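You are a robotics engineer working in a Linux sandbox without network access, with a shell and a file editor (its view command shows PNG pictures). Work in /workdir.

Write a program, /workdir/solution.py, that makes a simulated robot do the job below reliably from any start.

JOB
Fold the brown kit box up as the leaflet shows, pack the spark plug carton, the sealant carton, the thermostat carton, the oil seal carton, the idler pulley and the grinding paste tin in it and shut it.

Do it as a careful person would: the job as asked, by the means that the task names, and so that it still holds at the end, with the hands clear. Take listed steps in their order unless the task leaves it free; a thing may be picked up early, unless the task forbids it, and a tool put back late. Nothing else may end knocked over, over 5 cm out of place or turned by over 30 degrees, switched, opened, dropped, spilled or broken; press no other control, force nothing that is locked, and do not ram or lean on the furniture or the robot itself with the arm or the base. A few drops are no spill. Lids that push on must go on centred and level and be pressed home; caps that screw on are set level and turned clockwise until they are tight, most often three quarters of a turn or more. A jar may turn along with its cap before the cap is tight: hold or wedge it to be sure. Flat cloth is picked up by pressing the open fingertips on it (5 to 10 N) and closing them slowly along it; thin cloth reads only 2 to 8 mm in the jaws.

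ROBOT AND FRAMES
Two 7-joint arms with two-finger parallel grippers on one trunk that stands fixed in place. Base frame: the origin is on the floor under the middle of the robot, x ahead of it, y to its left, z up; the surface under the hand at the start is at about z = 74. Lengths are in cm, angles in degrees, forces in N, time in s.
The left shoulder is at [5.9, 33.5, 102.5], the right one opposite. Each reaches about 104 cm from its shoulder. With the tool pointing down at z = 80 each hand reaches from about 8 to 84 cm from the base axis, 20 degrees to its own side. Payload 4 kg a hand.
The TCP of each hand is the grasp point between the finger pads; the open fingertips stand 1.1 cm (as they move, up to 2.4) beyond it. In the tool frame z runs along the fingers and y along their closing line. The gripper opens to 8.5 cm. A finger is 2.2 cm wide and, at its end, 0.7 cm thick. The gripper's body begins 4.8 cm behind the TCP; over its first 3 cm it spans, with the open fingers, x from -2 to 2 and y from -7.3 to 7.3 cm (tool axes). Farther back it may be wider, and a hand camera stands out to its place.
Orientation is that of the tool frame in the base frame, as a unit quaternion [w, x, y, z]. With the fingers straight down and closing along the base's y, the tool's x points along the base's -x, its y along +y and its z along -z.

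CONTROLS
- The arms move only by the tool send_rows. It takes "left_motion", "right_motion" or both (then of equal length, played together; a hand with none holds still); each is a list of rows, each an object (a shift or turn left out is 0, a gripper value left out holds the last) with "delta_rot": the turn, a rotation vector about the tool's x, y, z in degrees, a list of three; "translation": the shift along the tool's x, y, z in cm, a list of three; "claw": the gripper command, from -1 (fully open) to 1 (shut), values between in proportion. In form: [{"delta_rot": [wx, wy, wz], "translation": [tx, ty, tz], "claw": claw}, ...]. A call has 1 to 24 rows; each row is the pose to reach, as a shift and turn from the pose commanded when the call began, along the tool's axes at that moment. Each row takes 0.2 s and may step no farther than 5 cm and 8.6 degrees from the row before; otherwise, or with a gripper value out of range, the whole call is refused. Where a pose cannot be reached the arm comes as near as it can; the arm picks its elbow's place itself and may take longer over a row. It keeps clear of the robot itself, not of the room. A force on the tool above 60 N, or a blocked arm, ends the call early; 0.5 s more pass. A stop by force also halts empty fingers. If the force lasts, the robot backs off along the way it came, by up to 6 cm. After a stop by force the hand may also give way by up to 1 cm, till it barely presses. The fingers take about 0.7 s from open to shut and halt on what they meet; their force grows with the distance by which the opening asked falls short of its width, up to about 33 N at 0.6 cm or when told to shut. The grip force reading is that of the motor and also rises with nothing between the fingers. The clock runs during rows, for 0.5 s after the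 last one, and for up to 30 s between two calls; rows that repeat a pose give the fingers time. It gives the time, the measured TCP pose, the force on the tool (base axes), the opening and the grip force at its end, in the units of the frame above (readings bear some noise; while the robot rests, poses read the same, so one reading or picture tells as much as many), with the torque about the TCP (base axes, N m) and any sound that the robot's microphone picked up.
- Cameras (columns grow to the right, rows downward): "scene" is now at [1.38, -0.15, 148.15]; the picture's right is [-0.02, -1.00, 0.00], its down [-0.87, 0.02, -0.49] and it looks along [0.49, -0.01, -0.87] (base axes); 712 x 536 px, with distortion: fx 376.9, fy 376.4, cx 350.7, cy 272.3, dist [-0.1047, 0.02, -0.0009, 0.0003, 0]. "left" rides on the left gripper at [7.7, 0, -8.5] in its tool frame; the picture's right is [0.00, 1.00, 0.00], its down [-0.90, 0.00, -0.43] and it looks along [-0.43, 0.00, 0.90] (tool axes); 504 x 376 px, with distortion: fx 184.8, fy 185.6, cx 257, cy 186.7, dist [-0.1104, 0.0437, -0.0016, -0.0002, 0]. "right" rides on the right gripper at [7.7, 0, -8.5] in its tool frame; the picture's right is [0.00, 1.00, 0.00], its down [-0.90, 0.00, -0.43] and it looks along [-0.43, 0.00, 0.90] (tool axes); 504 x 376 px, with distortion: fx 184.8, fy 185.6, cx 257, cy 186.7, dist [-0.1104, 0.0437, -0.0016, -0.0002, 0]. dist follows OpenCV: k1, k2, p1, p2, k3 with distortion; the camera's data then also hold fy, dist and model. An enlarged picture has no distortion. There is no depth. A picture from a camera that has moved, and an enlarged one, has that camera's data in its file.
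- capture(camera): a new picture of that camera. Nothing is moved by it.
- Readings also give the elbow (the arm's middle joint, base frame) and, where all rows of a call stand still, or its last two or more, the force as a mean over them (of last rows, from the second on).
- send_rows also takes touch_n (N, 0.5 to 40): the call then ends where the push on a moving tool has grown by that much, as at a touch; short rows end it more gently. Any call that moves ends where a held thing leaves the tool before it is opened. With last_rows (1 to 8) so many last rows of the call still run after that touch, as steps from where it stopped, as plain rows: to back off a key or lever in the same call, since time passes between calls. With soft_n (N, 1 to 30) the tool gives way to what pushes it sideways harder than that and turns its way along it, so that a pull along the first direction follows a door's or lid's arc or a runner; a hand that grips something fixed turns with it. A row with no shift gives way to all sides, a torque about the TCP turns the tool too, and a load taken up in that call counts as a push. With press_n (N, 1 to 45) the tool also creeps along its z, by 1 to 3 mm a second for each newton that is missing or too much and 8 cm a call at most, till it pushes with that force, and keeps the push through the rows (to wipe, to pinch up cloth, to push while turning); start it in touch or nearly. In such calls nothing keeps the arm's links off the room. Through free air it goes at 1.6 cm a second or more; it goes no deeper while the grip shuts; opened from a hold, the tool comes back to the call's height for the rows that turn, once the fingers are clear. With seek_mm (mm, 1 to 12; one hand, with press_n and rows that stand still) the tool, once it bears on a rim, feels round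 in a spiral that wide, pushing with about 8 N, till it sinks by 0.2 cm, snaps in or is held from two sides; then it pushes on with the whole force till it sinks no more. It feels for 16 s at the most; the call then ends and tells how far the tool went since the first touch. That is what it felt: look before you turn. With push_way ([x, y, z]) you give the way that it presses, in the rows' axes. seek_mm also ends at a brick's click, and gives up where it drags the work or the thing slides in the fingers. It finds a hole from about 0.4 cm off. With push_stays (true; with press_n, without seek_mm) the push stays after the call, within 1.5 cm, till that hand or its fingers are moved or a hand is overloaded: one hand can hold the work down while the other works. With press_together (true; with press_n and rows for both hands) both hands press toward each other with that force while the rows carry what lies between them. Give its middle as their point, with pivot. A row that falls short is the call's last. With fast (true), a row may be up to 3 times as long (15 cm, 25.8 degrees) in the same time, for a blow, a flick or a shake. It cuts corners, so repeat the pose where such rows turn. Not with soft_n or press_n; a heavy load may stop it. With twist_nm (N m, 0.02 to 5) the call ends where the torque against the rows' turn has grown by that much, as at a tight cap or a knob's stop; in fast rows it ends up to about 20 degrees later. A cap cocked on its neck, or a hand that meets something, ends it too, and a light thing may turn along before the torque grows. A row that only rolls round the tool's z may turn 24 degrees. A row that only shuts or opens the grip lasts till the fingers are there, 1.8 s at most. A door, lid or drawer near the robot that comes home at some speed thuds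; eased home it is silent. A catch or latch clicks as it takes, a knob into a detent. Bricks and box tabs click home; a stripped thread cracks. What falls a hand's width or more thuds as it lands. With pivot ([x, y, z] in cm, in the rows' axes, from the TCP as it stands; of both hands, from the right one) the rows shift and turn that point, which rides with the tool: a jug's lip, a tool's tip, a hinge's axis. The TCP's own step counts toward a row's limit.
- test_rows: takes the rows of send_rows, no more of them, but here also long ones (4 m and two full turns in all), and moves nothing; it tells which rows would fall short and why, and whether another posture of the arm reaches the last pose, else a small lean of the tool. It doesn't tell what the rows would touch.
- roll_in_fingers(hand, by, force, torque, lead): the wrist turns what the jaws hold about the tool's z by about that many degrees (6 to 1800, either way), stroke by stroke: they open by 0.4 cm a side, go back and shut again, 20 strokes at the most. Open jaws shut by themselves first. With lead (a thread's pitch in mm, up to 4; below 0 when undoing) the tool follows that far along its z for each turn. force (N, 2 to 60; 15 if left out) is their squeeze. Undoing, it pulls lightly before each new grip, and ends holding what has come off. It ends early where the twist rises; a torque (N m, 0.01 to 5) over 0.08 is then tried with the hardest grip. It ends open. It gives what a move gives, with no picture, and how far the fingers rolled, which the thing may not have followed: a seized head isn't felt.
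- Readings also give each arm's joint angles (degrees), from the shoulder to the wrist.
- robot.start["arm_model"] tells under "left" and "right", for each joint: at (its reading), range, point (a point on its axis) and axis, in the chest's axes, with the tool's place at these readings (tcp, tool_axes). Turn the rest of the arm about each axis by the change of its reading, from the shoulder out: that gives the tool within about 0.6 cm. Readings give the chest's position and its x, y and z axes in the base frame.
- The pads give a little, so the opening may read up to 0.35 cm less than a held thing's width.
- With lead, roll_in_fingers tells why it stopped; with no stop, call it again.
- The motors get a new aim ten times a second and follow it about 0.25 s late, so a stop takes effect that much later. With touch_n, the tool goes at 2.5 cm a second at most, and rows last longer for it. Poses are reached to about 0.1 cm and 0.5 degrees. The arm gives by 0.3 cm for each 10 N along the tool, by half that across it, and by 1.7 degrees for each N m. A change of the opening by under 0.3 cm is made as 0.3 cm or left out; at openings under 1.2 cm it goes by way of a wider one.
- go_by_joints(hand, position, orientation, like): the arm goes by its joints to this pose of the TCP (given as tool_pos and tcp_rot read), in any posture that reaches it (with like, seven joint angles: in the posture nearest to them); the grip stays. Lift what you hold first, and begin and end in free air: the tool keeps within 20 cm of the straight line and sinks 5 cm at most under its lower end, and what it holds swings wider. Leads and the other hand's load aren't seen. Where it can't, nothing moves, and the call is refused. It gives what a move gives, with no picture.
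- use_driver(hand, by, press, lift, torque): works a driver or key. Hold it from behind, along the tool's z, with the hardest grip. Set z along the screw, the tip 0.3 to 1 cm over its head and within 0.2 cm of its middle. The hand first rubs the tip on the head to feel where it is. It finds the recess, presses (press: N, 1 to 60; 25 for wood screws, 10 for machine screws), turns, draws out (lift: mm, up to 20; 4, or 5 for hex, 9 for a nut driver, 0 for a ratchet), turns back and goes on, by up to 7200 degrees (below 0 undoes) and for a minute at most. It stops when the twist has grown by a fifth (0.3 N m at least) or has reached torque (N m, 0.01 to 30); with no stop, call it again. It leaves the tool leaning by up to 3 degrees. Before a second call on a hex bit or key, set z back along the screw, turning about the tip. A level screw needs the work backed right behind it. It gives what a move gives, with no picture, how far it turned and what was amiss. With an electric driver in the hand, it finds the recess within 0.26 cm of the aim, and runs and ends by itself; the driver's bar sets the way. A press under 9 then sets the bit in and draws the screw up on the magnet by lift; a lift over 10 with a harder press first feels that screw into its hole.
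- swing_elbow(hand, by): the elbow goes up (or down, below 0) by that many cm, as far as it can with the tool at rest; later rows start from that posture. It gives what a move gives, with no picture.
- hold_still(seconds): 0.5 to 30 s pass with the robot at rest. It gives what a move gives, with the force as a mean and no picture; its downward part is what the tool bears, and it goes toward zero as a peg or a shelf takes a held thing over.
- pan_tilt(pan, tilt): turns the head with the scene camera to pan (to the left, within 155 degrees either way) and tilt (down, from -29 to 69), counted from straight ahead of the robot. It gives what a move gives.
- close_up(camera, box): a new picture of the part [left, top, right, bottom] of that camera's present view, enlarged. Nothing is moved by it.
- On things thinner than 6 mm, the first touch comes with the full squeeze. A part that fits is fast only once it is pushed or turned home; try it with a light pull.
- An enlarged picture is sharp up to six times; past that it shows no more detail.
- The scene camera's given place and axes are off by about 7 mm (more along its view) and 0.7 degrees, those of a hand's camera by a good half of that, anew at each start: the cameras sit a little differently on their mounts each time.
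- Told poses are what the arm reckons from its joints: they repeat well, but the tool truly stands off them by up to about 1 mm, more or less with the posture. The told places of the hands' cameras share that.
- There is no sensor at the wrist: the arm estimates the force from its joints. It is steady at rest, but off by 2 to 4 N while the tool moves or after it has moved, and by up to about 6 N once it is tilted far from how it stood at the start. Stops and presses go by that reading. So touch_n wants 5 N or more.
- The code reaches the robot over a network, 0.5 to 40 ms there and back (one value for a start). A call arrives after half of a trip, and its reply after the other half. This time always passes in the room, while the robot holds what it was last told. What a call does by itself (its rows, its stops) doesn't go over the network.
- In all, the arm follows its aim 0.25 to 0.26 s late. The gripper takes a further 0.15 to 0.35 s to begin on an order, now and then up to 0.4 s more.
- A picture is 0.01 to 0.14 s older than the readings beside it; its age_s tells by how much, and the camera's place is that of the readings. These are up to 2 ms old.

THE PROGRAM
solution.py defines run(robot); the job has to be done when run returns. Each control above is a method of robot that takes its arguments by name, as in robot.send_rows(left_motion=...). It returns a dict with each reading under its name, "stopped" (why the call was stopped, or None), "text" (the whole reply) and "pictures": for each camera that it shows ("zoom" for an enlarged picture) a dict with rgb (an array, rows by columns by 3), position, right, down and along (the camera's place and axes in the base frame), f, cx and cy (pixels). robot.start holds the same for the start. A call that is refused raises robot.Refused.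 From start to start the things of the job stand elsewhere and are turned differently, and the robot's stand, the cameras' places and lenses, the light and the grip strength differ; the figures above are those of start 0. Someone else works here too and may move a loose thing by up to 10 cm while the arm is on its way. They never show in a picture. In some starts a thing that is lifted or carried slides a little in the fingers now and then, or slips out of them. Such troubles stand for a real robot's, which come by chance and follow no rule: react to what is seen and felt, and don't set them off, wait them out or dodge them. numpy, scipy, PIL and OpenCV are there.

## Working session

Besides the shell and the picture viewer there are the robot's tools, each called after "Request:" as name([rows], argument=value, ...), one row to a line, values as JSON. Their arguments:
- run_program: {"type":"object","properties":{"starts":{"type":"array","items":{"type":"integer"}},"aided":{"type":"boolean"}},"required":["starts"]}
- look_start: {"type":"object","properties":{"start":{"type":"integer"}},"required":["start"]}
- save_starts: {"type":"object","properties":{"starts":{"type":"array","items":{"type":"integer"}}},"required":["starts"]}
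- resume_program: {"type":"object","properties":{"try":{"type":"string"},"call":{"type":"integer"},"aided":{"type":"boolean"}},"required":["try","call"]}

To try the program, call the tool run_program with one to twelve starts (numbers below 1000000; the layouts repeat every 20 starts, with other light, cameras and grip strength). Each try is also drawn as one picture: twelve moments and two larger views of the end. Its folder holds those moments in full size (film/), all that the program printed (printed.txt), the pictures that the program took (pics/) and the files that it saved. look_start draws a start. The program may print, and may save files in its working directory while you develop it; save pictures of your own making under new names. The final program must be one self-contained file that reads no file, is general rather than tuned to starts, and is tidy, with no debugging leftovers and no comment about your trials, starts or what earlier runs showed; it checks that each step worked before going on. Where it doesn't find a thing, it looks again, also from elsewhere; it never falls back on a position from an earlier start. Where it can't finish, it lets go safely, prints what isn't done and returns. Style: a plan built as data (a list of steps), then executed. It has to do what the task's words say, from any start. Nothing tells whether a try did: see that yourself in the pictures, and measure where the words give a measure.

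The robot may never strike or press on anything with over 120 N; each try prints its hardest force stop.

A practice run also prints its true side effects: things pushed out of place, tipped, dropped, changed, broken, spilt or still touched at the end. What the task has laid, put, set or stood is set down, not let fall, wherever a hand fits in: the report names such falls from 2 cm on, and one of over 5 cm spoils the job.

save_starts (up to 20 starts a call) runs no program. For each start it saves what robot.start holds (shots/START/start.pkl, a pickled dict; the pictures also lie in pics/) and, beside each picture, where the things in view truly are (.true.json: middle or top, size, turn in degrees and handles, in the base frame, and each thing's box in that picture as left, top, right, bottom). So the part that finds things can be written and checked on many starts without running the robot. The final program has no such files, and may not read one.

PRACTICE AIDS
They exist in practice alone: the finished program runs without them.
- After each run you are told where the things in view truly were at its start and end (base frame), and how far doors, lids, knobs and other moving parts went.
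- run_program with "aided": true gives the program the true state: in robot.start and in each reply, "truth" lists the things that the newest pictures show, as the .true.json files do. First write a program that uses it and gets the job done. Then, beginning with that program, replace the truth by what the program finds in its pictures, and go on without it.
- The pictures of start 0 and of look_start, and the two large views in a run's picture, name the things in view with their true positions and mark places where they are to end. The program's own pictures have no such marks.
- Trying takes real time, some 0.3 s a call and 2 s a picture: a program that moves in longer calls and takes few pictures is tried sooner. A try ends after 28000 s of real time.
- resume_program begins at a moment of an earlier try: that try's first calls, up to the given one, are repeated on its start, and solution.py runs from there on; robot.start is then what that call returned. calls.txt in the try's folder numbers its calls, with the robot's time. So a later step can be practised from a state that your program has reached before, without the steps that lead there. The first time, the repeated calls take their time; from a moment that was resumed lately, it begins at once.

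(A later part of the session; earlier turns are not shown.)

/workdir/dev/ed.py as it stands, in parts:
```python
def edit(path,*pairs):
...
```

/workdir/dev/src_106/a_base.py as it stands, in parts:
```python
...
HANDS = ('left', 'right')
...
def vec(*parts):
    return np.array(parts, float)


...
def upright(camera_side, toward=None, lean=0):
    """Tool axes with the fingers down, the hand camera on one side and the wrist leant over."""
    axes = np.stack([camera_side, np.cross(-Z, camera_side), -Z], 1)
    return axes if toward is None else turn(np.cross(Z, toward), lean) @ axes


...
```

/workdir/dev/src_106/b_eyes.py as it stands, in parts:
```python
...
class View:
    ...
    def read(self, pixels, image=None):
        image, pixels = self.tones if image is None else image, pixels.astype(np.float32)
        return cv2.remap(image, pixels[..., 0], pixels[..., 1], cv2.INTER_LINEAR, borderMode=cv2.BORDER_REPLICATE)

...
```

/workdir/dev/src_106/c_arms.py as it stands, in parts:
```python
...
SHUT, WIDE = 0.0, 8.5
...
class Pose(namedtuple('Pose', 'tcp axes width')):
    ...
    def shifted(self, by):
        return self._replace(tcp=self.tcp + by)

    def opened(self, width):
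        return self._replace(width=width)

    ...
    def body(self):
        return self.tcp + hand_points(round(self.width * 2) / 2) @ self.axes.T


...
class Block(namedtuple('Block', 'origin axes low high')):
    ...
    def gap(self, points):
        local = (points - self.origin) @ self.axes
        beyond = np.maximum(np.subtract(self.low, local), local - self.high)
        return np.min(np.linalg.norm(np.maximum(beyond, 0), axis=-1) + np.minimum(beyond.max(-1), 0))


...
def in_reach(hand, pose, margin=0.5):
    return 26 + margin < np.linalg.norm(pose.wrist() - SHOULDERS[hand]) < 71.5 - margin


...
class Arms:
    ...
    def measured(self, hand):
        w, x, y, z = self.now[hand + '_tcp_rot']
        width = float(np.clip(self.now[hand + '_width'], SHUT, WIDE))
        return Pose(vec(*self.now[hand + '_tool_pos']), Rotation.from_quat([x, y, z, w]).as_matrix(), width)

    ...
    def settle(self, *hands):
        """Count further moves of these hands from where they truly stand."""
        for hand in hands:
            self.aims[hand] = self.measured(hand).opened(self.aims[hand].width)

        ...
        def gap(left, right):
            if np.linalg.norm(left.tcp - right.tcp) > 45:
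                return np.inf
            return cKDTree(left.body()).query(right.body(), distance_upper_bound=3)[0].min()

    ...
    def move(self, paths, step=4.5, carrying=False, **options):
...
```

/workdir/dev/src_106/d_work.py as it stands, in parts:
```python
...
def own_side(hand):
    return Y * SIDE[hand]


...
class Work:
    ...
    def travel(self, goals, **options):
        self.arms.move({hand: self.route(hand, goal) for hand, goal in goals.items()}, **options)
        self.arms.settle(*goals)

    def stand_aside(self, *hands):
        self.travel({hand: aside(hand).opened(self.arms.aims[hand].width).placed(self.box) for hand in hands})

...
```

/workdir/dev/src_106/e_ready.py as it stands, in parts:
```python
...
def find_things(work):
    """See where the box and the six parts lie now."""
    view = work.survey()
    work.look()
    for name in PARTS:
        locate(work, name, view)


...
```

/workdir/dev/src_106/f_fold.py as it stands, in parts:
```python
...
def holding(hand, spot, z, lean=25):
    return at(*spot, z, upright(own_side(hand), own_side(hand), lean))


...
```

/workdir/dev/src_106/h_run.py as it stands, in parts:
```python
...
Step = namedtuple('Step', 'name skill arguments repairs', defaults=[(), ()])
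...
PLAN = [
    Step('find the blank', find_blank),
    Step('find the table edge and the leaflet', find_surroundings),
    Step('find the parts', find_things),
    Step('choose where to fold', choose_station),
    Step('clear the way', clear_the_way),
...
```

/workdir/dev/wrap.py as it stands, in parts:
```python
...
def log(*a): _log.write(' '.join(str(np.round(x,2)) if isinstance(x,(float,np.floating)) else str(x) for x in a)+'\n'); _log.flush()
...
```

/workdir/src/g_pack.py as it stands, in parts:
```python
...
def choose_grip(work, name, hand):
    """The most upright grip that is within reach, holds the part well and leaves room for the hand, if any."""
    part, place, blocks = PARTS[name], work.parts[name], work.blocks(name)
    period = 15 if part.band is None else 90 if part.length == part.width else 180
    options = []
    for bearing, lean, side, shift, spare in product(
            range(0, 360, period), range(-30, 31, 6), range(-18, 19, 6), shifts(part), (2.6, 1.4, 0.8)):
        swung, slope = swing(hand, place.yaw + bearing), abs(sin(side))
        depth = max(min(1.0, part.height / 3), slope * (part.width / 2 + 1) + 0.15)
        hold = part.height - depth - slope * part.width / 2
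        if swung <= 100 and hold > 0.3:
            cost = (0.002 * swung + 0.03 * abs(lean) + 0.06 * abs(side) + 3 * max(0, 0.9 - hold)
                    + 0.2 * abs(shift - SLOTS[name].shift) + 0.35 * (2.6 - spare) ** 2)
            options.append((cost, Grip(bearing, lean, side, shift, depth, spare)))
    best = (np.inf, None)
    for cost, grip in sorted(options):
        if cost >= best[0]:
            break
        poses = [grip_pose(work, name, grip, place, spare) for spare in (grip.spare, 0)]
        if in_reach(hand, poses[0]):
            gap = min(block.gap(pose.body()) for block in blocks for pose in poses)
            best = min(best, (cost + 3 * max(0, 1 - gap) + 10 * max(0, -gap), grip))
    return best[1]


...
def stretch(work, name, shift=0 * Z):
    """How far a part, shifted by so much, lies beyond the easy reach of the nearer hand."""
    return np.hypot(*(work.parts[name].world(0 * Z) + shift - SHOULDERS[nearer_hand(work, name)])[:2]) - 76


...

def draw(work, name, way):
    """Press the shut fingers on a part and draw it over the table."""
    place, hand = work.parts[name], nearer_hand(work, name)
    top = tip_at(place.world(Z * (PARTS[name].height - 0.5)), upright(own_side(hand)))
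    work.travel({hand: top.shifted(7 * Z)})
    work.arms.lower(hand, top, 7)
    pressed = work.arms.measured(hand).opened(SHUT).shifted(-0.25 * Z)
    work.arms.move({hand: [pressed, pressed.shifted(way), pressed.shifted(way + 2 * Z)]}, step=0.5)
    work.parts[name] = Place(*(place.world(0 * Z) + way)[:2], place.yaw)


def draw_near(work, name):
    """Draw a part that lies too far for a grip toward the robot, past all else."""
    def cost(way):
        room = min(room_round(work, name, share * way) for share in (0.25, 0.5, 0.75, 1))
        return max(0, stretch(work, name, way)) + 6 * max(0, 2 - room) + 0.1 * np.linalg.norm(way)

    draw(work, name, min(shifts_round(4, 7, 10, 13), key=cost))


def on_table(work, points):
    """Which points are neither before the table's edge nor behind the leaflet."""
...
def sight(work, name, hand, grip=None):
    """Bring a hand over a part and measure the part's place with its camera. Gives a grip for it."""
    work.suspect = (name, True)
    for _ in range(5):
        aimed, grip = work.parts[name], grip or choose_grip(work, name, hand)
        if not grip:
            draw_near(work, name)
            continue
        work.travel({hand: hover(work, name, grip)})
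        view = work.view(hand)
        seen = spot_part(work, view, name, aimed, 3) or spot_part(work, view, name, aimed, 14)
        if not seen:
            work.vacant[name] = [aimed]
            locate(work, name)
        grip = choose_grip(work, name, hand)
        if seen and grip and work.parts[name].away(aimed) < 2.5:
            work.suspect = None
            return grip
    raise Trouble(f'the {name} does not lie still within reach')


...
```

```bash
cd /workdir && cat > /tmp/e3.py <<'E'
exec(open('dev/ed.py').read())
edit('src/g_pack.py',
('''        if in_reach(hand, poses[0]):
''','''        if in_reach(hand, poses[0]) and work.arms.leaflet.gap(poses[0].body()) > 0.3:
'''))
E
python3 /tmp/e3.py; python3 dev/reach2.py | sed -n 7,12p; cat > dev/x_far.py <<'E'

def _shove(work,name,way):
    draw(work,name,vec(*way,0)); work.stand_aside(*HANDS); find_things(work)
PLAN[19:19]=[Step('shove a',_shove,('spark plug carton',(8.5,-2.5))),Step('shove b',_shove,('thermostat carton',(8,1.5)))]
PLAN[22:22]=[Step('shove c',_shove,('sealant carton',(26,-5)))]
_draw=draw
def draw(work,name,way):
    log('    DRAW',name,way); _draw(work,name,way)
E
python3 dev/mk.py "save=1,verbose=['shove'],last=24" runs/106_start335/state19.pkl dev/x_far.py
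```

```text
thermostat carton [ 86.  -36.7  34. ]
 10      .       |      .       | D -13,   0   | D -13,   0   | D -11,  -7 ! |      .       |      .      
  7      .       | -30, 12, 1.6 | -30, 12, 2.4 | -30, 12, 1.1 | D -11,  -7 ! | D  -7, -11 ! |      .      
  4 -30,  6, 1.8 | -30,  6, 1.8 | -30,  6, 1.9 | -30,  6, 2.0 | D -11,  -7   |     hit      |     hit     
  0 -30,  0, 2.3 | -24,  0, 3.3 | -24,  0, 3.3 | -24,  0, 2.9 | -30, -6, 0.8 |     hit      |     hit     
 -4     hit      | -18,  0, 2.7 | -18,  0, 3.4 | -12,  0, 3.7 | -12,  0, 2.0 |     hit      |     hit     
resume at call 159
```

Request:
resume_program(try="106_start335", call=159, aided=true)

```text
start 335: the program ran to its end; ended at 487 s after 43 calls; force stops 0; side effects: none; picture: runs/107_start335/film.png
truly, at the start (base frame, cm): brown kit box middle [54.8, -5.9, 74.1], turned 4.0 degrees; spark plug carton middle [83.3, 24.9, 75.2], turned 76.0 degrees; brown kit box inside top [54.8, -5.7, 74.3], turned 4.0 degrees; sealant carton middle [64.7, 34.9, 75.1], turned 55.0 degrees; thermostat carton middle [85.9, -36.7, 75.4], turned 34.0 degrees; oil seal carton middle [77.8, -48.5, 74.9], turned 93.0 degrees; idler pulley middle [63.1, -38.0, 75.2], turned -107.0 degrees; grinding paste tin middle [49.6, 37.4, 75.2], turned -113.0 degrees; short boot middle [46.8, -68.7, 74.9], turned 0.0 degrees; short boot middle [51.1, -74.7, 74.9], turned -180.0 degrees; brown kit box lid flap middle [52.6, 25.0, 74.1], turned to 0.0 degrees (shut 90.0, open 0.0); brown kit box lid middle [53.3, 15.2, 74.1], turned to 0.0 degrees (shut 90.0, open 0.0); brown kit box left lid wing middle [41.1, 14.7, 74.1], turned to 0.0 degrees (shut 90.0, open 0.0); short boot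 middle [58.8, -65.2, 74.9], turned -180.0 degrees; brown kit box right lid wing middle [65.5, 16.4, 74.1], turned to 0.0 degrees (shut 90.0, open 0.0); brown kit box back wall middle [54.1, 4.9, 74.1], turned to -0.0 degrees (shut 90.0, open 0.0)
truly, at the end (base frame, cm): brown kit box middle [55.9, -7.7, 74.1], turned 1.0 degrees; spark plug carton middle [91.2, 22.5, 75.2], turned 93.0 degrees; brown kit box inside top [55.9, -7.5, 74.3], turned 1.0 degrees; sealant carton middle [64.7, 34.9, 75.1], turned 55.0 degrees; thermostat carton middle [94.5, -39.1, 75.4], turned 28.0 degrees; oil seal carton middle [77.8, -48.5, 74.9], turned 93.0 degrees; idler pulley middle [63.1, -38.0, 75.2], turned -107.0 degrees; grinding paste tin middle [49.6, 37.4, 75.2], turned -113.0 degrees; brown kit box lid flap middle [55.2, 21.2, 80.3], turned to 65.3 degrees (shut 90.0, open 0.0); brown kit box wall top middle [56.1, -15.6, 79.5], turned to 82.1 degrees (shut 90.0, open 0.0); brown kit box lid middle [55.4, 13.2, 76.7], turned to -0.4 degrees (shut 90.0, open 0.0); brown kit box right lid wing middle [65.6, 13.3, 78.8], turned to 90.9 degrees (shut 90.0, open 0.0); brown kit box front wall middle [56.1, -15.9, 76.8], turned to 89.5 degrees (shut 90.0, open 0.0); brown kit box left lid wing middle [45.2, 12.9, 78.8], turned to 90.2 degrees (shut 90.0, open 0.0); brown kit box inner wall middle [56.1, -15.2, 76.9], turned to 97.1 degrees (shut 90.0, open 0.0); brown kit box left front ear middle [48.3, -15.7, 76.9], turned to 89.6 degrees (shut 90.0, open 0.0)
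truly, parts that move: brown kit box lid flap turns from 90 (shut) to 0 (open) degrees: 0 at the start, -1.7 to 117.4 on the way, 65.3 at the end; brown kit box lid turns from 90 (shut) to 0 (open) degrees: 0 at the start, -0.8 to 0.1 on the way, -0.4 at the end; brown kit box left lid wing turns from 90 (shut) to 0 (open) degrees: 0 at the start, 0 to 159.5 on the way, 90.2 at the end; brown kit box right lid wing turns from 90 (shut) to 0 (open) degrees: 0 at the start, 0 to 160.7 on the way, 90.9 at the end; brown kit box back wall turns from 90 (shut) to 0 (open) degrees: -0 at the start, -0.1 to 88.4 on the way, 11.6 at the end; brown kit box left back ear turns from 90 (shut) to 0 (open) degrees: 0 at the start, -77.9 to 158.1 on the way, 87 at the end; brown kit box left front ear turns from 90 (shut) to 0 (open) degrees: -0 at the start, -78 to 159.9 on the way, 89.6 at the end; brown kit box inner wall turns from 90 (shut) to 0 (open) degrees: -0 at the start, -0 to 129 on the way, 97.1 at the end
shove b: the right hand cannot get to [ 93.2 -35.2  76. ]
shove b: the right hand cannot get to [ 93.2 -35.1  76.1]
shove b: the right hand cannot get to [ 93.1 -35.1  76.1]
shove b: the right hand cannot get to [ 93.2 -35.   76. ]
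shove b: the right hand cannot get to [ 93.3 -35.   76. ]
shove b: the right hand cannot get to [ 93.2 -35.   76.1]
Not done: shove b
```

```bash
cd /workdir && cat > /tmp/e4.py <<'E'
exec(open('dev/ed.py').read())
edit('src/g_pack.py',
('''def draw(work, name, way):
    """Press the shut fingers on a part and draw it over the table."""
''','''def draw(work, name, way, lean=0):
    """Press the shut fingers on a part, with the wrist leant outward, and draw it over the table."""
'''),
('''upright(own_side(hand)))
    work.travel({hand: top.shifted(7 * Z)})''','''upright(own_side(hand), own_side(hand), lean))
    work.travel({hand: top.shifted(7 * Z)})'''),
('''key=cost))


def on_table''','''key=cost), 15)


def on_table'''))
edit('dev/x_far.py',('draw(work,name,vec(*way,0))','draw(work,name,vec(*way,0),15)'),('def draw(work,name,way):','def draw(work,name,way,*a):'),('_draw(work,name,way)','_draw(work,name,way,*a)'),('(8,1.5)','(8,2.5)'))
edit('dev/reach2.py',('def draw(work,name,way):','def draw(work,name,way,lean):'),('upright(own_side(hand)))','upright(own_side(hand),own_side(hand),lean))'))
E
python3 /tmp/e4.py; python3 dev/reach2.py | sed -n 1,12p; python3 dev/mk.py "save=1,verbose=['shove'],last=24" runs/106_start335/state19.pkl dev/x_far.py
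```

```text
spark plug carton [83.4 25.1 76. ]
 10      .       |      .       | D -13,   0   | D -13,   0   | D -13,   0   |      .       |      .      
  7      .       | D -11,   6   | D -10,   0   | D  -9,   5   | D  -9,   5   | D  -9,   5   |      .      
  4     hit      | D  -6,  11   | D  -7,   0   |  18,-18, 4.7 |  12,-18, 7.9 |   6,-18,11.4 |   6,-18,10.5
  0     hit      |     hit      |   0,-18, 5.5 |   6,-12, 7.3 |   6,-12,10.0 |   6,-12, 9.1 |   6,-12, 8.1
 -4   0,-12, 1.3 |   0,-12, 3.2 |   6, -6, 5.1 |   0, -6, 6.8 |   0, -6, 8.4 |   0, -6, 7.0 |   0, -6, 5.6
thermostat carton [ 86.  -36.7  34. ]
 10      .       |      .       | D -13,   0   | D -13,   0   | D -11,  -7   |      .       |      .      
  7      .       | -30, 12, 1.6 | -30, 12, 2.4 | -30, 12, 1.1 | D -11,  -7   | D  -7, -11 ! |      .      
  4 -30,  6, 1.8 | -30,  6, 1.8 | -30,  6, 1.9 | -30,  6, 2.0 | D -11,  -7   |     hit      |     hit     
  0 -30,  0, 2.3 | -24,  0, 3.3 | -24,  0, 3.3 | -24,  0, 2.9 | -30, -6, 0.8 |     hit      |     hit     
 -4     hit      | -18,  0, 2.7 | -18,  0, 3.4 | -12,  0, 3.7 | -12,  0, 2.0 |     hit      |     hit     
resume at call 159
```

Request:
resume_program(try="106_start335", call=159, aided=true)

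```text
start 335: the program ran to its end; ended at 690 s after 125 calls; force stops 0; side effects: none; picture: runs/108_start335/film.png
truly, at the start (base frame, cm): brown kit box middle [54.8, -5.9, 74.1], turned 4.0 degrees; spark plug carton middle [83.3, 24.9, 75.2], turned 76.0 degrees; brown kit box inside top [54.8, -5.7, 74.3], turned 4.0 degrees; sealant carton middle [64.7, 34.9, 75.1], turned 55.0 degrees; thermostat carton middle [85.9, -36.7, 75.4], turned 34.0 degrees; oil seal carton middle [77.8, -48.5, 74.9], turned 93.0 degrees; idler pulley middle [63.1, -38.0, 75.2], turned -107.0 degrees; grinding paste tin middle [49.6, 37.4, 75.2], turned -113.0 degrees; short boot middle [46.8, -68.7, 74.9], turned 0.0 degrees; short boot middle [51.1, -74.7, 74.9], turned -180.0 degrees; brown kit box lid flap middle [52.6, 25.0, 74.1], turned to 0.0 degrees (shut 90.0, open 0.0); brown kit box lid middle [53.3, 15.2, 74.1], turned to 0.0 degrees (shut 90.0, open 0.0); brown kit box left lid wing middle [41.1, 14.7, 74.1], turned to 0.0 degrees (shut 90.0, open 0.0); short boot middle [58.8, -65.2, 74.9], turned -180.0 degrees; brown kit box right lid wing middle [65.5, 16.4, 74.1], turned to 0.0 degrees (shut 90.0, open 0.0); brown kit box back wall middle [54.1, 4.9, 74.1], turned to -0.0 degrees (shut 90.0, open 0.0)
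truly, at the end (base frame, cm): brown kit box middle [56.0, -7.7, 74.1], turned 1.0 degrees; spark plug carton middle [49.7, -4.8, 75.5], turned 92.0 degrees; brown kit box inside top [56.0, -7.5, 74.3], turned 1.0 degrees; sealant carton middle [59.1, -1.7, 75.4], turned -179.0 degrees; thermostat carton middle [62.1, -5.9, 75.7], turned 91.0 degrees; oil seal carton middle [77.8, -48.5, 74.9], turned 93.0 degrees; idler pulley middle [63.1, -38.0, 75.2], turned -107.0 degrees; grinding paste tin middle [49.6, 37.4, 75.2], turned -113.0 degrees; brown kit box lid flap middle [55.3, 21.2, 80.2], turned to 65.3 degrees (shut 90.0, open 0.0); brown kit box wall top middle [56.2, -15.5, 79.5], turned to 82.0 degrees (shut 90.0, open 0.0); brown kit box lid middle [55.5, 13.2, 76.6], turned to -0.8 degrees (shut 90.0, open 0.0); brown kit box front wall middle [56.2, -15.9, 76.8], turned to 89.5 degrees (shut 90.0, open 0.0); brown kit box right lid wing middle [65.7, 13.4, 78.7], turned to 90.8 degrees (shut 90.0, open 0.0); brown kit box left lid wing middle [45.3, 12.9, 78.7], turned to 90.2 degrees (shut 90.0, open 0.0); brown kit box inner wall middle [56.2, -15.2, 76.9], turned to 97.1 degrees (shut 90.0, open 0.0); brown kit box left front ear middle [48.4, -15.7, 76.9], turned to 89.6 degrees (shut 90.0, open 0.0)
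truly, parts that move: brown kit box lid flap turns from 90 (shut) to 0 (open) degrees: 0 at the start, 0 to 65.3 on the way, 65.3 at the end; brown kit box lid turns from 90 (shut) to 0 (open) degrees: 0 at the start, -0.8 to 0 on the way, -0.8 at the end; brown kit box left lid wing turns from 90 (shut) to 0 (open) degrees: 0 at the start, 0 to 90.2 on the way, 90.2 at the end; brown kit box right lid wing turns from 90 (shut) to 0 (open) degrees: 0 at the start, 0 to 90.9 on the way, 90.8 at the end; brown kit box back wall turns from 90 (shut) to 0 (open) degrees: -0 at the start, -0 to 11.6 on the way, 11.5 at the end; brown kit box wall top turns from 90 (shut) to 0 (open) degrees: 82.1 at the start, 82 to 82.1 on the way, 82 at the end; brown kit box front wall turns from 90 (shut) to 0 (open) degrees: 89.5 at the start, 89.5 to 89.5 on the way, 89.5 at the end; brown kit box inner wall turns from 90 (shut) to 0 (open) degrees: 97.1 at the start, 97.1 to 97.1 on the way, 97.1 at the end
pack the sealant carton: stopped in row 5 (left hand): the force on the tool changed by as much as was asked; the commanded pose now lies on the row's line, as far along as the tool got
```

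```bash
cd /workdir && grep -v "look\|hinge" runs/108_start335/log.txt | cut -c1-170 | head -120
```

```text
#19 shove a call 159 t=374
    DRAW spark plug carton [ 8.5 -2.5  0. ]
    160 377s FW=90 wt=82 iw=97 flap=65 nw=89 fw=89 fwing=91 |l tip[28.1 32.2  9. ] F[-1. -1. -3.] w0.00 
    161 380s FW=90 wt=82 iw=97 flap=65 nw=89 fw=89 fwing=91 |l tip[28.1 32.2  2.7] F[-0. -2.  0.] w0.00 stopped in row 8 (left hand): the force on the tool changed by as 
    162 386s FW=90 wt=82 iw=97 nw=89 nbe=87 fw=89 fwing=91 |l tip[36.6 29.5  4.4] F[ 0. -2. -1.] w0.00 
    163 389s FW=90 wt=82 iw=97 bw=12 flap=65 nwing=90 fwing=91 |l tip[ 0.1 34.  14.1] F[-0.  1. -1.] w0.00 |r tip[  0. -23.  14.] F[-3. -0. -1.] w0.00 
    164 392s FW=90 wt=82 iw=97 flap=65 nwing=90 |l tip[-24.8  54.4  18. ] F[ 0. -2.  0.] w0.00 |r tip[-26.7 -37.8  18.1] F[-3. -0. -2.] w0.00 
    part 1 spark p True score 0.63 at [90.9 22.6] err [-0.1  0.   0. ] z1.2 tilt 0
    part 1 sealant True score 0.81 at [64.5 34.8] err [-0.2 -0.1  0. ] z1.1 tilt 0
    part 1 thermos True score 0.71 at [ 85.6 -36.5] err [-0.3  0.2  0. ] z1.4 tilt 0
    part 1 oil sea True score 0.68 at [ 77.6 -48.2] err [-0.2  0.3  1. ] z0.9 tilt 0
    part 1 idler p True score 0.69 at [ 63.  -37.8] err [-0.1  0.2  0. ] z1.2 tilt 0
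    part 1 grindin True score 0.71 at [49.5 37.3] err [-0.1 -0.1  0. ] z1.2 tilt 0
#20 shove b call 166 t=392
    DRAW thermostat carton [8.  2.5 0. ]
    167 404s FW=90 wt=82 iw=97 flap=65 nwing=90 fw=89 |r tip[ 28.9 -29.4   9.1] F[ 0. -0. -2.] w0.00 
    168 407s FW=90 wt=82 iw=97 flap=65 nwing=90 fw=89 |r tip[ 29.  -29.4   2.2] F[-1.  1. -1.] w0.00 
    169 412s FW=90 wt=82 iw=97 flap=65 nwing=90 fw=89 |r tip[ 37.1 -27.    4. ] F[-1. -1. -2.] w0.00 
    170 416s FW=90 wt=82 iw=97 flap=65 nwing=90 nfe=90 fwing=91 |l tip[ 0. 34. 14.] F[ 1. -2.  1.] w0.00 |r tip[ -0.1 -22.9  14. ] F[-1.  0. -3.] w0.00 
    171 418s FW=90 wt=82 iw=97 flap=65 nw=89 nwing=90 nfe=90 |l tip[-24.8  54.3  18. ] F[ 1. -2. -1.] w0.00 |r tip[-26.7 -37.7  17.9] F[-2. -0. -2.] w0.00 
    MOVED thermostat carton [85.9, -36.7, 75.4] [94.5, -39.1, 75.4]
    part 3 spark p True score 0.63 at [90.9 22.6] err [-0.1 -0.   0. ] z1.2 tilt 0
    part 3 sealant True score 0.81 at [64.5 34.8] err [-0.2 -0.1  0. ] z1.1 tilt 0
    part 3 thermos True score 0.70 at [ 94.3 -38.9] err [-0.2  0.2  1. ] z1.4 tilt 0
    part 3 oil sea True score 0.69 at [ 77.6 -48.2] err [-0.2  0.3  1. ] z0.9 tilt 0
    part 3 idler p True score 0.69 at [ 63.  -37.8] err [-0.1  0.2  0. ] z1.2 tilt 0
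    part 3 grindin True score 0.71 at [49.5 37.3] err [-0.1 -0.1  0. ] z1.2 tilt 0
#21 pack the spark plug carton call 173 t=418
    DRAW spark plug carton [-10.   0.   0.]
    175 436s flap=65 nfe=90 fw=89 fwing=91 fbe=88 |l tip[35.6 29.6  2.8] F[ 1. -0.  1.] w0.00 stopped in row 8 (left hand): the force on the tool changed by as much as wa
    part 5 spark p False score 0.29 at [80.9 22.6] err [-5.5 -0.3 -9. ] z1.2 tilt 0
    part 5 spark p True score 0.79 at [86.5 22.9] err [0.1 0.  0. ] z1.2 tilt 0
    part 6 spark p True score 0.80 at [86.5 22.9] err [0.1 0.  0. ] z1.2 tilt 0
      held 184 [-0.2 -0.   0.6] yaw 0 tilt 0 w7.20 [-0. -1.  0.]
      held 185 [-0.2 -0.1  0. ] yaw 0 tilt 0 w4.91 [ 2. -2. -2.]
      held 186 [-0.2 -0.1  0. ] yaw -1 tilt 3 w4.91 [ 1.  0. -2.]
      held 187 [-0.1 -0.2  0.1] yaw 1 tilt 15 w4.84 [-2. -2. -3.]
    188 468s FW=90 wt=82 iw=97 bw=12 nw=89 nfe=90 nbe=87 fbe=88 |l tip[-4.2  1.1  2.2] F[ 1. -0. -2.] w4.84 stopped in row 5 (left hand): the force on the tool changed by
      held 188 [-0.2 -0.1  0.1] yaw 1 tilt 15 w4.84 [ 1. -0. -2.]
      held 189 [-0.2 -0.1  6. ] yaw 1 tilt 0 w6.32 [ 3. -2. -2.]
    part 9 spark p True score 0.75 at [-4.3  1. ] err [0.  0.1 0. ] z1.5 tilt 0
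      held 195 [0.1 0.1 0.7] yaw 0 tilt 0 w6.05 [-1.  0.  0.]
      held 196 [ 0.1 -0.   0.4] yaw 0 tilt 0 w4.61 [-1.  0.  0.]
      held 197 [0.  0.  0.4] yaw 1 tilt 0 w4.61 [-2. -0. -3.]
      held 198 [-0.1  0.1  5.6] yaw 1 tilt 0 w5.53 [-1.  0. -2.]
    part 11 spark p True score 0.72 at [-6.2  3.2] err [ 0.1  0.1 -0.7] z1.5 tilt 0
#22 shove c call 202 t=490
    DRAW sealant carton [26. -5.  0.]
    203 492s FW=90 wt=82 iw=97 flap=65 nw=89 nfe=90 fwing=91 |l tip[ 9.6 42.2  8.5] F[0. 0. 0.] w0.00 
    204 496s FW=90 wt=82 iw=97 flap=65 nw=89 nfe=90 fwing=91 |l tip[ 9.6 42.3  2.4] F[0. 2. 1.] w0.00 stopped in row 7 (left hand): the force on the tool changed by as mu
    205 501s FW=90 wt=82 iw=97 flap=65 nw=89 nfe=90 fwing=91 |l tip[18.8 40.3  2.4] F[-3.  0.  4.] w0.00 
    206 505s FW=90 wt=82 iw=97 flap=65 nw=89 nfe=90 fw=89 fwing=91 |l tip[28.1 38.3  2.5] F[-3.  1.  3.] w0.00 
    207 509s FW=90 wt=82 iw=97 nw=89 nfe=90 fw=89 fwing=91 fbe=88 |l tip[35.4 36.7  4.2] F[ 0.  0. -2.] w0.00 
    208 512s FW=90 wt=82 iw=97 flap=65 nwing=90 nfe=90 fwing=91 |l tip[-0.1 34.1 14. ] F[ 1.  1. -2.] w0.00 |r tip[ -0.1 -23.   15.3] F[-1.  1. -1.] w8.50 
    209 515s FW=90 wt=82 iw=97 flap=65 nw=89 nwing=90 nfe=90 |l tip[-24.7  54.4  18. ] F[ 1. -2. -0.] w0.00 |r tip[-26.8 -37.6  18.2] F[-1.  1. -1.] w0.00 
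    MOVED sealant carton [64.7, 34.9, 75.1] [89.9, 29.5, 75.1]
    part 12 spark p True score 0.63 at [-6.2  3.2] err [0.1 0.1 0. ] z1.5 tilt 0
    part 12 sealant True score 0.70 at [89.8 29.4] err [-0.1 -0.1  1. ] z1.1 tilt 0
    part 12 thermos True score 0.70 at [ 94.3 -38.9] err [-0.2  0.2  1. ] z1.4 tilt 0
    part 12 oil sea True score 0.69 at [ 77.6 -48.2] err [-0.2  0.3  1. ] z0.9 tilt 0
    part 12 idler p True score 0.69 at [ 63.  -37.8] err [-0.1  0.2  0. ] z1.2 tilt 0
    part 12 grindin True score 0.71 at [49.5 37.3] err [-0.1 -0.1  0. ] z1.2 tilt 0
#23 pack the sealant carton call 211 t=515
    part 14 sealant True score 0.73 at [90.1 29.6] err [0.2 0.1 0. ] z1.1 tilt 0
      held 216 [-1.6  0.1 -0.6] yaw 0 tilt 0 w5.40 [-1. -2.  4.]
      held 217 [-1.6 -0.1 -0.8] yaw -5 tilt 7 w3.04 [ 0. -3.  6.]
      held 218 [-1.6 -0.  -0.7] yaw -6 tilt 20 w2.92 [ 1. -1. -1.]
      held 219 [-1.5 -0.1 -0.6] yaw 1 tilt 17 w2.81 [ 0. -2. -1.]
    220 545s FW=90 wt=82 iw=97 bw=12 nw=89 nbe=87 fw=89 fbe=88 |l tip[1.5 3.4 2.6] F[ 1. -2. -2.] w2.81 stopped in row 5 (left hand): the force on the tool changed by as 
      held 220 [-1.6  0.  -0.5] yaw 0 tilt 11 w2.81 [ 1. -2. -2.]
!! pack the sealant carton: stopped in row 5 (left hand): the force on the tool changed by as much as was asked; the commanded pose now lies on the row's line, as far alo
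    part 18 sealant True score 0.78 at [90.1 29.9] err [0.1 0.1 0. ] z1.1 tilt 0
    DRAW sealant carton [-8.66  5.    0.  ]
    234 584s wt=82 bw=12 flap=65 fwing=91 fbe=88 |l tip[35.  36.8  2.6] F[-0. -2.  0.] w0.00 stopped in row 7 (left hand): the force on the tool changed by as much as was
    part 19 sealant False score 0.09 at [81.4 34.9] err [-8.7  5.1 -1. ] z1.1 tilt 0
    part 19 sealant True score 0.72 at [90.2 29.9] err [0.1 0.1 0. ] z1.1 tilt 0
    part 20 sealant True score 0.73 at [90.3 29.9] err [ 0.2  0.1 -1. ] z1.1 tilt 0
      held 243 [-1.8  0.1 -0.5] yaw 1 tilt 0 w5.44 [ 1. -0.  3.]
      held 244 [-1.7 -0.1 -0.7] yaw -4 tilt 7 w3.04 [ 0. -0.  3.]
      held 245 [-1.8 -0.1 -0.6] yaw -3 tilt 18 w2.95 [ 1. -2.  0.]
      held 246 [-1.7 -0.1 -0.5] yaw 2 tilt 13 w2.95 [ 1. -1. -1.]
    247 622s FW=90 wt=82 iw=97 bw=12 nw=89 nbe=87 fw=89 fbe=88 |l tip[1.6 3.4 1.6] F[-0. -1. -2.] w2.81 stopped in row 5 (left hand): the force on the tool changed by as 
      held 247 [-1.7 -0.1 -0.3] yaw 0 tilt 1 w2.81 [ 0. -1. -2.]
      held 248 [-1.4 -0.   5. ] yaw 0 tilt 0 w4.28 [ 1. -1. -3.]
    part 23 sealant True score 0.74 at [3.3 3.5] err [0.1 0.  0.3] z1.4 tilt 0
      held 254 [-1.7 -0.1  0.6] yaw 0 tilt 0 w4.25 [ 0.  2. -2.]
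      held 255 [-1.7 -0.   0.4] yaw 0 tilt 0 w2.81 [-0.  2. -1.]
      held 256 [-1.7 -0.   0.5] yaw 0 tilt 0 w2.81 [-1. -1. -2.]
      held 257 [-1.6  0.   5.8] yaw 0 tilt 0 w3.67 [-1.  0. -3.]
    part 25 sealant True score 0.71 at [3.3 6. ] err [0.  0.1 0.3] z1.4 tilt 0
#24 pack the thermostat carton call 261 t=651
    part 26 thermos True score 0.76 at [ 94.7 -39.2] err [ 0.2 -0.   1. ] z1.4 tilt 0
      held 266 [0.1 0.  0.5] yaw -1 tilt 0 w8.05 [ 0.  0. -3.]
      held 267 [0.  0.2 0.1] yaw -1 tilt 0 w5.96 [-1.  1. -1.]
      held 268 [0.  0.2 0.1] yaw 0 tilt 6 w5.96 [-2.  3. -2.]
      held 269 [0.1 0.2 0.1] yaw 8 tilt 20 w5.96 [-2.  1. -2.]
      held 270 [-0.1 -0.  -0.2] yaw 1 tilt 0 w5.40 [-4.  2.  8.]
      held 271 [-0.4  0.1  4.9] yaw 1 tilt 0 w6.91 [-0.  1. -2.]
    part 29 thermos True score 0.77 at [ 3.9 -0.8] err [0.2 0.  0.3] z1.7 tilt 0
      held 277 [0.  0.2 0.5] yaw -1 tilt 0 w6.80 [-2.  1. -1.]
      held 278 [-0.1 -0.   0.2] yaw -1 tilt 0 w5.40 [-2.  1. -1.]
      held 279 [-0.  -0.   0.2] yaw 0 tilt 0 w5.40 [-0. -0. -3.]
      held 280 [-0.  -0.   5.5] yaw 0 tilt 0 w6.32 [ 0.  1. -3.]
    part 31 thermos True score 0.76 at [6.1 1.7] err [0.  0.  0.3] z1.7 tilt 0
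END 690.5 FW=90 wt=82 iw=97 flap=65 nwing=90 nfe=90 fwing=91
```

```bash
cd /workdir && grep -n "press_n\|push_way" src/*.py; sed -n 1,140p src/f_fold.py
```

```text
# ---------------------------------------------------------------- folding

WALLS = {-1: 'near wall', 1: 'far wall'}
LID = ('lid', 'flap', 'near wing', 'far wing')


def holding(hand, spot, z, lean=25):
    return at(*spot, z, upright(own_side(hand), own_side(hand), lean))


def leaning(angle, camera=-1):
    """Fingers that close along y, with the wrist leant toward the lid's side."""
    return turn(-X, angle) @ upright(camera * X)


def take_places(work, hand, first, spot, lean=25):
    """One hand goes to its first pose while the other comes to press the card down at a spot."""
    other, before = OTHER[hand], work.box
    work.travel({hand: first.shifted(Z * max(0, 9 - first.tip()[2])).placed(before),
                 other: holding(other, spot, 9, lean).placed(before)})
    work.look()
    if work.box.away(before) > 2 or abs(work.box.yaw - before.yaw) > 8:
        raise Trouble('the box has been moved')
    work.move({hand: [first], other: [holding(other, spot, 1.5, lean)]}, step=2.0, touch_n=14)
    work.move({other: [holding(other, spot, z, lean) for z in (0.7, 0.1, -0.4, -0.9)]})
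    if work.arms.force(other)[2] < 8:
        raise Trouble(f'the {other} hand does not bear on the card')


def check_grip(work, hand, name):
    if not 0.12 < work.arms.measured(hand).width < 0.7:
        raise Trouble(f'the {name} is not in the fingers')


def beside(name, camera):
    """Makes poses of the shut fingers by their distance out from a panel's hinge and their height."""
    panel = PANELS[name]
    hinge, out = vec(*panel.hinge, 0), vec(*panel.out, 0)
    return lambda r, z, tilt=0: tip_at(hinge + out * r + Z * z, turn(np.cross(out, Z), tilt) @ upright(camera))


def lift_edge(work, hand, pose, length, spot, top=44):
    """Lift a flat panel's edge by the friction of the fingertips."""
    edge = pose(length, 0).placed(work.box).tip()
    low = -0.1 if work.edge.local(edge)[0] < -0.5 else -0.6
    take_places(work, hand, pose(length + 1.6, 1.5, 8), spot)
    inward = [pose(length + r, z, 8) for r, z in ((1.6, 0.3), (1.6, low), (0.66, low), (-0.14, low), (-0.94, low))]
    angles = (0, 3, 7, *np.linspace(12, top, 7), top, top, top)
    work.move({hand: inward + [pose(length * cos(a) - 0.94, length * sin(a), 8) for a in angles]})


def peel(work, hand, pose, length, spot, top=44):
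    """Lift a flat panel's edge, then get the fingertips under it and push it up."""
    lift_edge(work, hand, pose, length, spot, top)
    under = [pose(length + r, z) for r, z in ((0.8, 3.5), (2.2, 1.4), (2, 0.1), (1, 0.1))]
    onward = [pose(length * cos(a) - 0.275 - 0.005 * a, 0.1 + length * (sin(a) - sin(15)))
              for a in (15, 20, 27, 35, 45, 58)]
    work.move({hand: under + onward})


def crease(work, hand, name, length, bend, spot, camera=None):
    """Fold a panel well past its place and keep it there a while, as it springs back."""
    pose, radius = beside(name, own_side(hand) if camera is None else camera), length - 1.05

    def bent(angle):
        return pose(radius * cos(angle) + 0.15 * sin(angle) + 0.66,
                    min(radius - 0.8, 0.15 + radius * sin(angle) - 0.15 * cos(angle)))

    peel(work, hand, pose, length, spot)
    work.move({hand: [bent(a) for a in np.linspace(95, bend, 8)] + [bent(bend)] * 16})
    work.move({hand: [bent(a) for a in np.linspace(bend, 95, 4)[1:]] + [pose(2.2, length + 1.5)]})


def raise_side_wall(work, first):
    side = work.first_side if first else -work.first_side
    crease(work, 'right', WALLS[side], 5.35, 182, (-6 * side, 1))
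    ears = [name for name, panel in PANELS.items() if panel.parent == WALLS[side]]
    work.confirm(WALLS[side], 89, 12, dict.fromkeys(ears, -35))
    work.loose.update(ears)


def move_blank(work, slack=0.6):
    """Take the blank by its standing wall and bring it to the station."""
    def grip(z, width):
        return at(10.65 * work.first_side, 0, z, upright(own_side('right')), width)

    if work.box.away(work.station) < slack and abs(work.box.yaw - work.station.yaw) < 3 * slack:
        return
    work.travel({'right': grip(9, 3.5).placed(work.box)})
    work.look()
    held = grip(2.6, SHUT)
    work.move({'right': [grip(9, 3.5), held.opened(3.5)] + [held] * 4})
    check_grip(work, 'right', 'wall')
    way = [held.shifted(0.4 * Z).placed(place) for place in glide(work.box, work.station)]
    work.arms.move({'right': way + [held.placed(work.station)] * 2})
    work.box = work.station
    work.move({'right': [held.opened(3.5)] * 3 + [grip(9, 3.5)]})
    work.stand_aside('right')
    work.look()
    if work.box.away(work.station) > 1 or abs(work.box.yaw - work.station.yaw) > 3:
        raise Trouble('the blank is not at the station')


def fold_ear(work, hand, side):
    """Sweep the inner finger round a side wall's ear. Each hand does the ears of its own side."""
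    end = SIDE[hand]

    def pose(out, along, width=4.2, z=2.0):
        return at(side * (10.65 + out + width / 2), end * (7.82 + along), z,
                  upright(own_side(hand), own_side(hand), 25), width)

    take_places(work, hand, pose(6, 1.5, 1.5), (0, -4 * end))
    sweep = [pose(*point) for point in (
        (5, 2.8, 2.4), (4, 3.8, 3.3), (2.7, 4.9), (1.4, 5.4), (0.2, 5.4), (-1, 5, 4.2, 1.8), (-1.9, 4.2, 4.2, 1.8),
        (-2.6, 3.2), (-3.1, 1.85, 4.2, 2.3), (-3.1, 0.6, 4.2, 2.5), (-3.1, -0.6, 3.7, 2.3), (-2.8, -1.7, 3.1),
        (-2.1, -2.7, 2.4), (-1.7, -3.1, 1.85))]
    work.move({hand: sweep + sweep[-1:] * 10})
    work.move({hand: [pose(-3, -2.2), pose(-3.2, -1.5), pose(-3.2, 1), pose(-3.2, 3), pose(-3.2, 5, 4.2, 8)]})
    work.confirm(f"{'near' if side < 0 else 'far'} {'front' if end < 0 else 'back'} ear", 88, 25)


def straddle(y, z, width, lean, x=4.5):
    """The right hand open across the front wall, given by the tip of its outer finger."""
    return at(x, y + width / 2 * cos(lean), z + width / 2 * sin(lean), turn(X, lean) @ upright(X), width)


def raise_front_wall(work):
    """Stand the inner wall up, take it in the fingers and swing the front wall up by it."""
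    def pose(r, z, tilt=0):
        return beside('inner wall', X)(r - 0.33, z, tilt)

    def grip(angle, lean, width, along=3.0, back=0.0):
        return at(0, -back - 8.15 - 5.97 * cos(angle) + along * sin(lean), 0.2 + 5.97 * sin(angle) + along * cos(lean),
                  leaning(lean, 1), width)

    peel(work, 'right', pose, 5.35, (0, 3.5), top=50)
    push = [pose(r, z) for r, z in ((0.5, 3.6), (-1.5, 3.4), (-3, 2.6), (-3, 2.6), (-3, 2.6), (-1, 3.6), (1.5, 6.5))]
    work.move({'right': push + [grip(0, 0, 7.5, 7, 1.7)] * 3 + [grip(0, 0, 7.5, 2.6, 1.7)] + [grip(0, 0, SHUT)] * 6})
    check_grip(work, 'right', 'inner wall')
```

```bash
cd /workdir && cat > /tmp/e5.py <<'E'
exec(open('dev/ed.py').read())
edit('src/g_pack.py',
('''    pressed = work.arms.measured(hand).opened(SHUT).shifted(-0.25 * Z)
    work.arms.move({hand: [pressed, pressed.shifted(way), pressed.shifted(way + 2 * Z)]}, step=0.5)
''','''    start = work.arms.aims[hand]
    work.arms.move({hand: [start] * 5 + [start.shifted(way)]}, step=0.7, press_n=10,
                   push_way=(-Z @ start.axes).tolist())
    work.arms.settle(hand)
    work.arms.move({hand: [work.arms.aims[hand].shifted(2 * Z)]})
'''),
('''    for _ in range(5):
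        aimed, grip = work.parts[name], grip or choose_grip(work, name, hand)
        if not grip:
''','''    for count in range(5):
        aimed, grip = work.parts[name], grip or choose_grip(work, name, hand)
        if not grip or (count < 2 and stretch(work, name) > 5):
'''),
('''            draw_near(work, name)
            continue
''','''            grip = draw_near(work, name)
            continue
''') if 0 else ('''            draw_near(work, name)
            continue
''','''            draw_near(work, name)
            grip = None
            continue
'''))
edit('dev/x_far.py',("PLAN[22:22]","PLAN[22:22]"))
E
python3 /tmp/e5.py; python3 dev/mk.py "save=1,verbose=['shove','pack'],last=24" runs/106_start335/state19.pkl dev/x_far.py
```

```text
resume at call 159
```

Request:
resume_program(try="106_start335", call=159, aided=true)

```text
start 335: the program ran to its end; ended at 755 s after 148 calls; force stops 0; side effects: none; picture: runs/109_start335/film.png
truly, at the start (base frame, cm): brown kit box middle [54.8, -5.9, 74.1], turned 4.0 degrees; spark plug carton middle [83.3, 24.9, 75.2], turned 76.0 degrees; brown kit box inside top [54.8, -5.7, 74.3], turned 4.0 degrees; sealant carton middle [64.7, 34.9, 75.1], turned 55.0 degrees; thermostat carton middle [85.9, -36.7, 75.4], turned 34.0 degrees; oil seal carton middle [77.8, -48.5, 74.9], turned 93.0 degrees; idler pulley middle [63.1, -38.0, 75.2], turned -107.0 degrees; grinding paste tin middle [49.6, 37.4, 75.2], turned -113.0 degrees; short boot middle [46.8, -68.7, 74.9], turned 0.0 degrees; short boot middle [51.1, -74.7, 74.9], turned -180.0 degrees; brown kit box lid flap middle [52.6, 25.0, 74.1], turned to 0.0 degrees (shut 90.0, open 0.0); brown kit box lid middle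 [53.3, 15.2, 74.1], turned to 0.0 degrees (shut 90.0, open 0.0); brown kit box left lid wing middle [41.1, 14.7, 74.1], turned to 0.0 degrees (shut 90.0, open 0.0); short boot middle [58.8, -65.2, 74.9], turned -180.0 degrees; brown kit box right lid wing middle [65.5, 16.4, 74.1], turned to 0.0 degrees (shut 90.0, open 0.0); brown kit box back wall middle [54.1, 4.9, 74.1], turned to -0.0 degrees (shut 90.0, open 0.0)
truly, at the end (base frame, cm): brown kit box middle [56.0, -7.7, 74.1], turned 1.0 degrees; spark plug carton middle [49.7, -4.9, 75.5], turned 91.0 degrees; brown kit box inside top [56.0, -7.5, 74.3], turned 1.0 degrees; sealant carton middle [59.1, -1.8, 75.4], turned -179.0 degrees; thermostat carton middle [62.1, -6.0, 75.7], turned 91.0 degrees; oil seal carton middle [77.8, -48.5, 74.9], turned 93.0 degrees; idler pulley middle [63.1, -38.0, 75.2], turned -107.0 degrees; grinding paste tin middle [49.6, 37.4, 75.2], turned -113.0 degrees; brown kit box lid flap middle [55.4, 21.2, 80.2], turned to 65.3 degrees (shut 90.0, open 0.0); brown kit box wall top middle [56.2, -15.6, 79.5], turned to 82.0 degrees (shut 90.0, open 0.0); brown kit box lid middle [55.5, 13.2, 76.6], turned to -0.8 degrees (shut 90.0, open 0.0); brown kit box front wall middle [56.2, -15.9, 76.8], turned to 89.5 degrees (shut 90.0, open 0.0); brown kit box left lid wing middle [45.4, 12.9, 78.7], turned to 90.2 degrees (shut 90.0, open 0.0); brown kit box right lid wing middle [65.7, 13.4, 78.7], turned to 90.8 degrees (shut 90.0, open 0.0); brown kit box inner wall middle [56.2, -15.2, 76.9], turned to 97.1 degrees (shut 90.0, open 0.0); brown kit box left front ear middle [48.5, -15.7, 76.9], turned to 89.6 degrees (shut 90.0, open 0.0)
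truly, parts that move: brown kit box lid flap turns from 90 (shut) to 0 (open) degrees: 0 at the start, 0 to 65.3 on the way, 65.3 at the end; brown kit box lid turns from 90 (shut) to 0 (open) degrees: 0 at the start, -0.8 to 0 on the way, -0.8 at the end; brown kit box left lid wing turns from 90 (shut) to 0 (open) degrees: 0 at the start, 0 to 90.2 on the way, 90.2 at the end; brown kit box right lid wing turns from 90 (shut) to 0 (open) degrees: 0 at the start, 0 to 90.9 on the way, 90.8 at the end; brown kit box back wall turns from 90 (shut) to 0 (open) degrees: -0 at the start, -0 to 11.6 on the way, 11.6 at the end; brown kit box wall top turns from 90 (shut) to 0 (open) degrees: 82.1 at the start, 82 to 82.1 on the way, 82 at the end; brown kit box front wall turns from 90 (shut) to 0 (open) degrees: 89.5 at the start, 89.5 to 89.5 on the way, 89.5 at the end; brown kit box inner wall turns from 90 (shut) to 0 (open) degrees: 97.1 at the start, 97.1 to 97.1 on the way, 97.1 at the end
pack the sealant carton: the sealant carton is not to be seen
```

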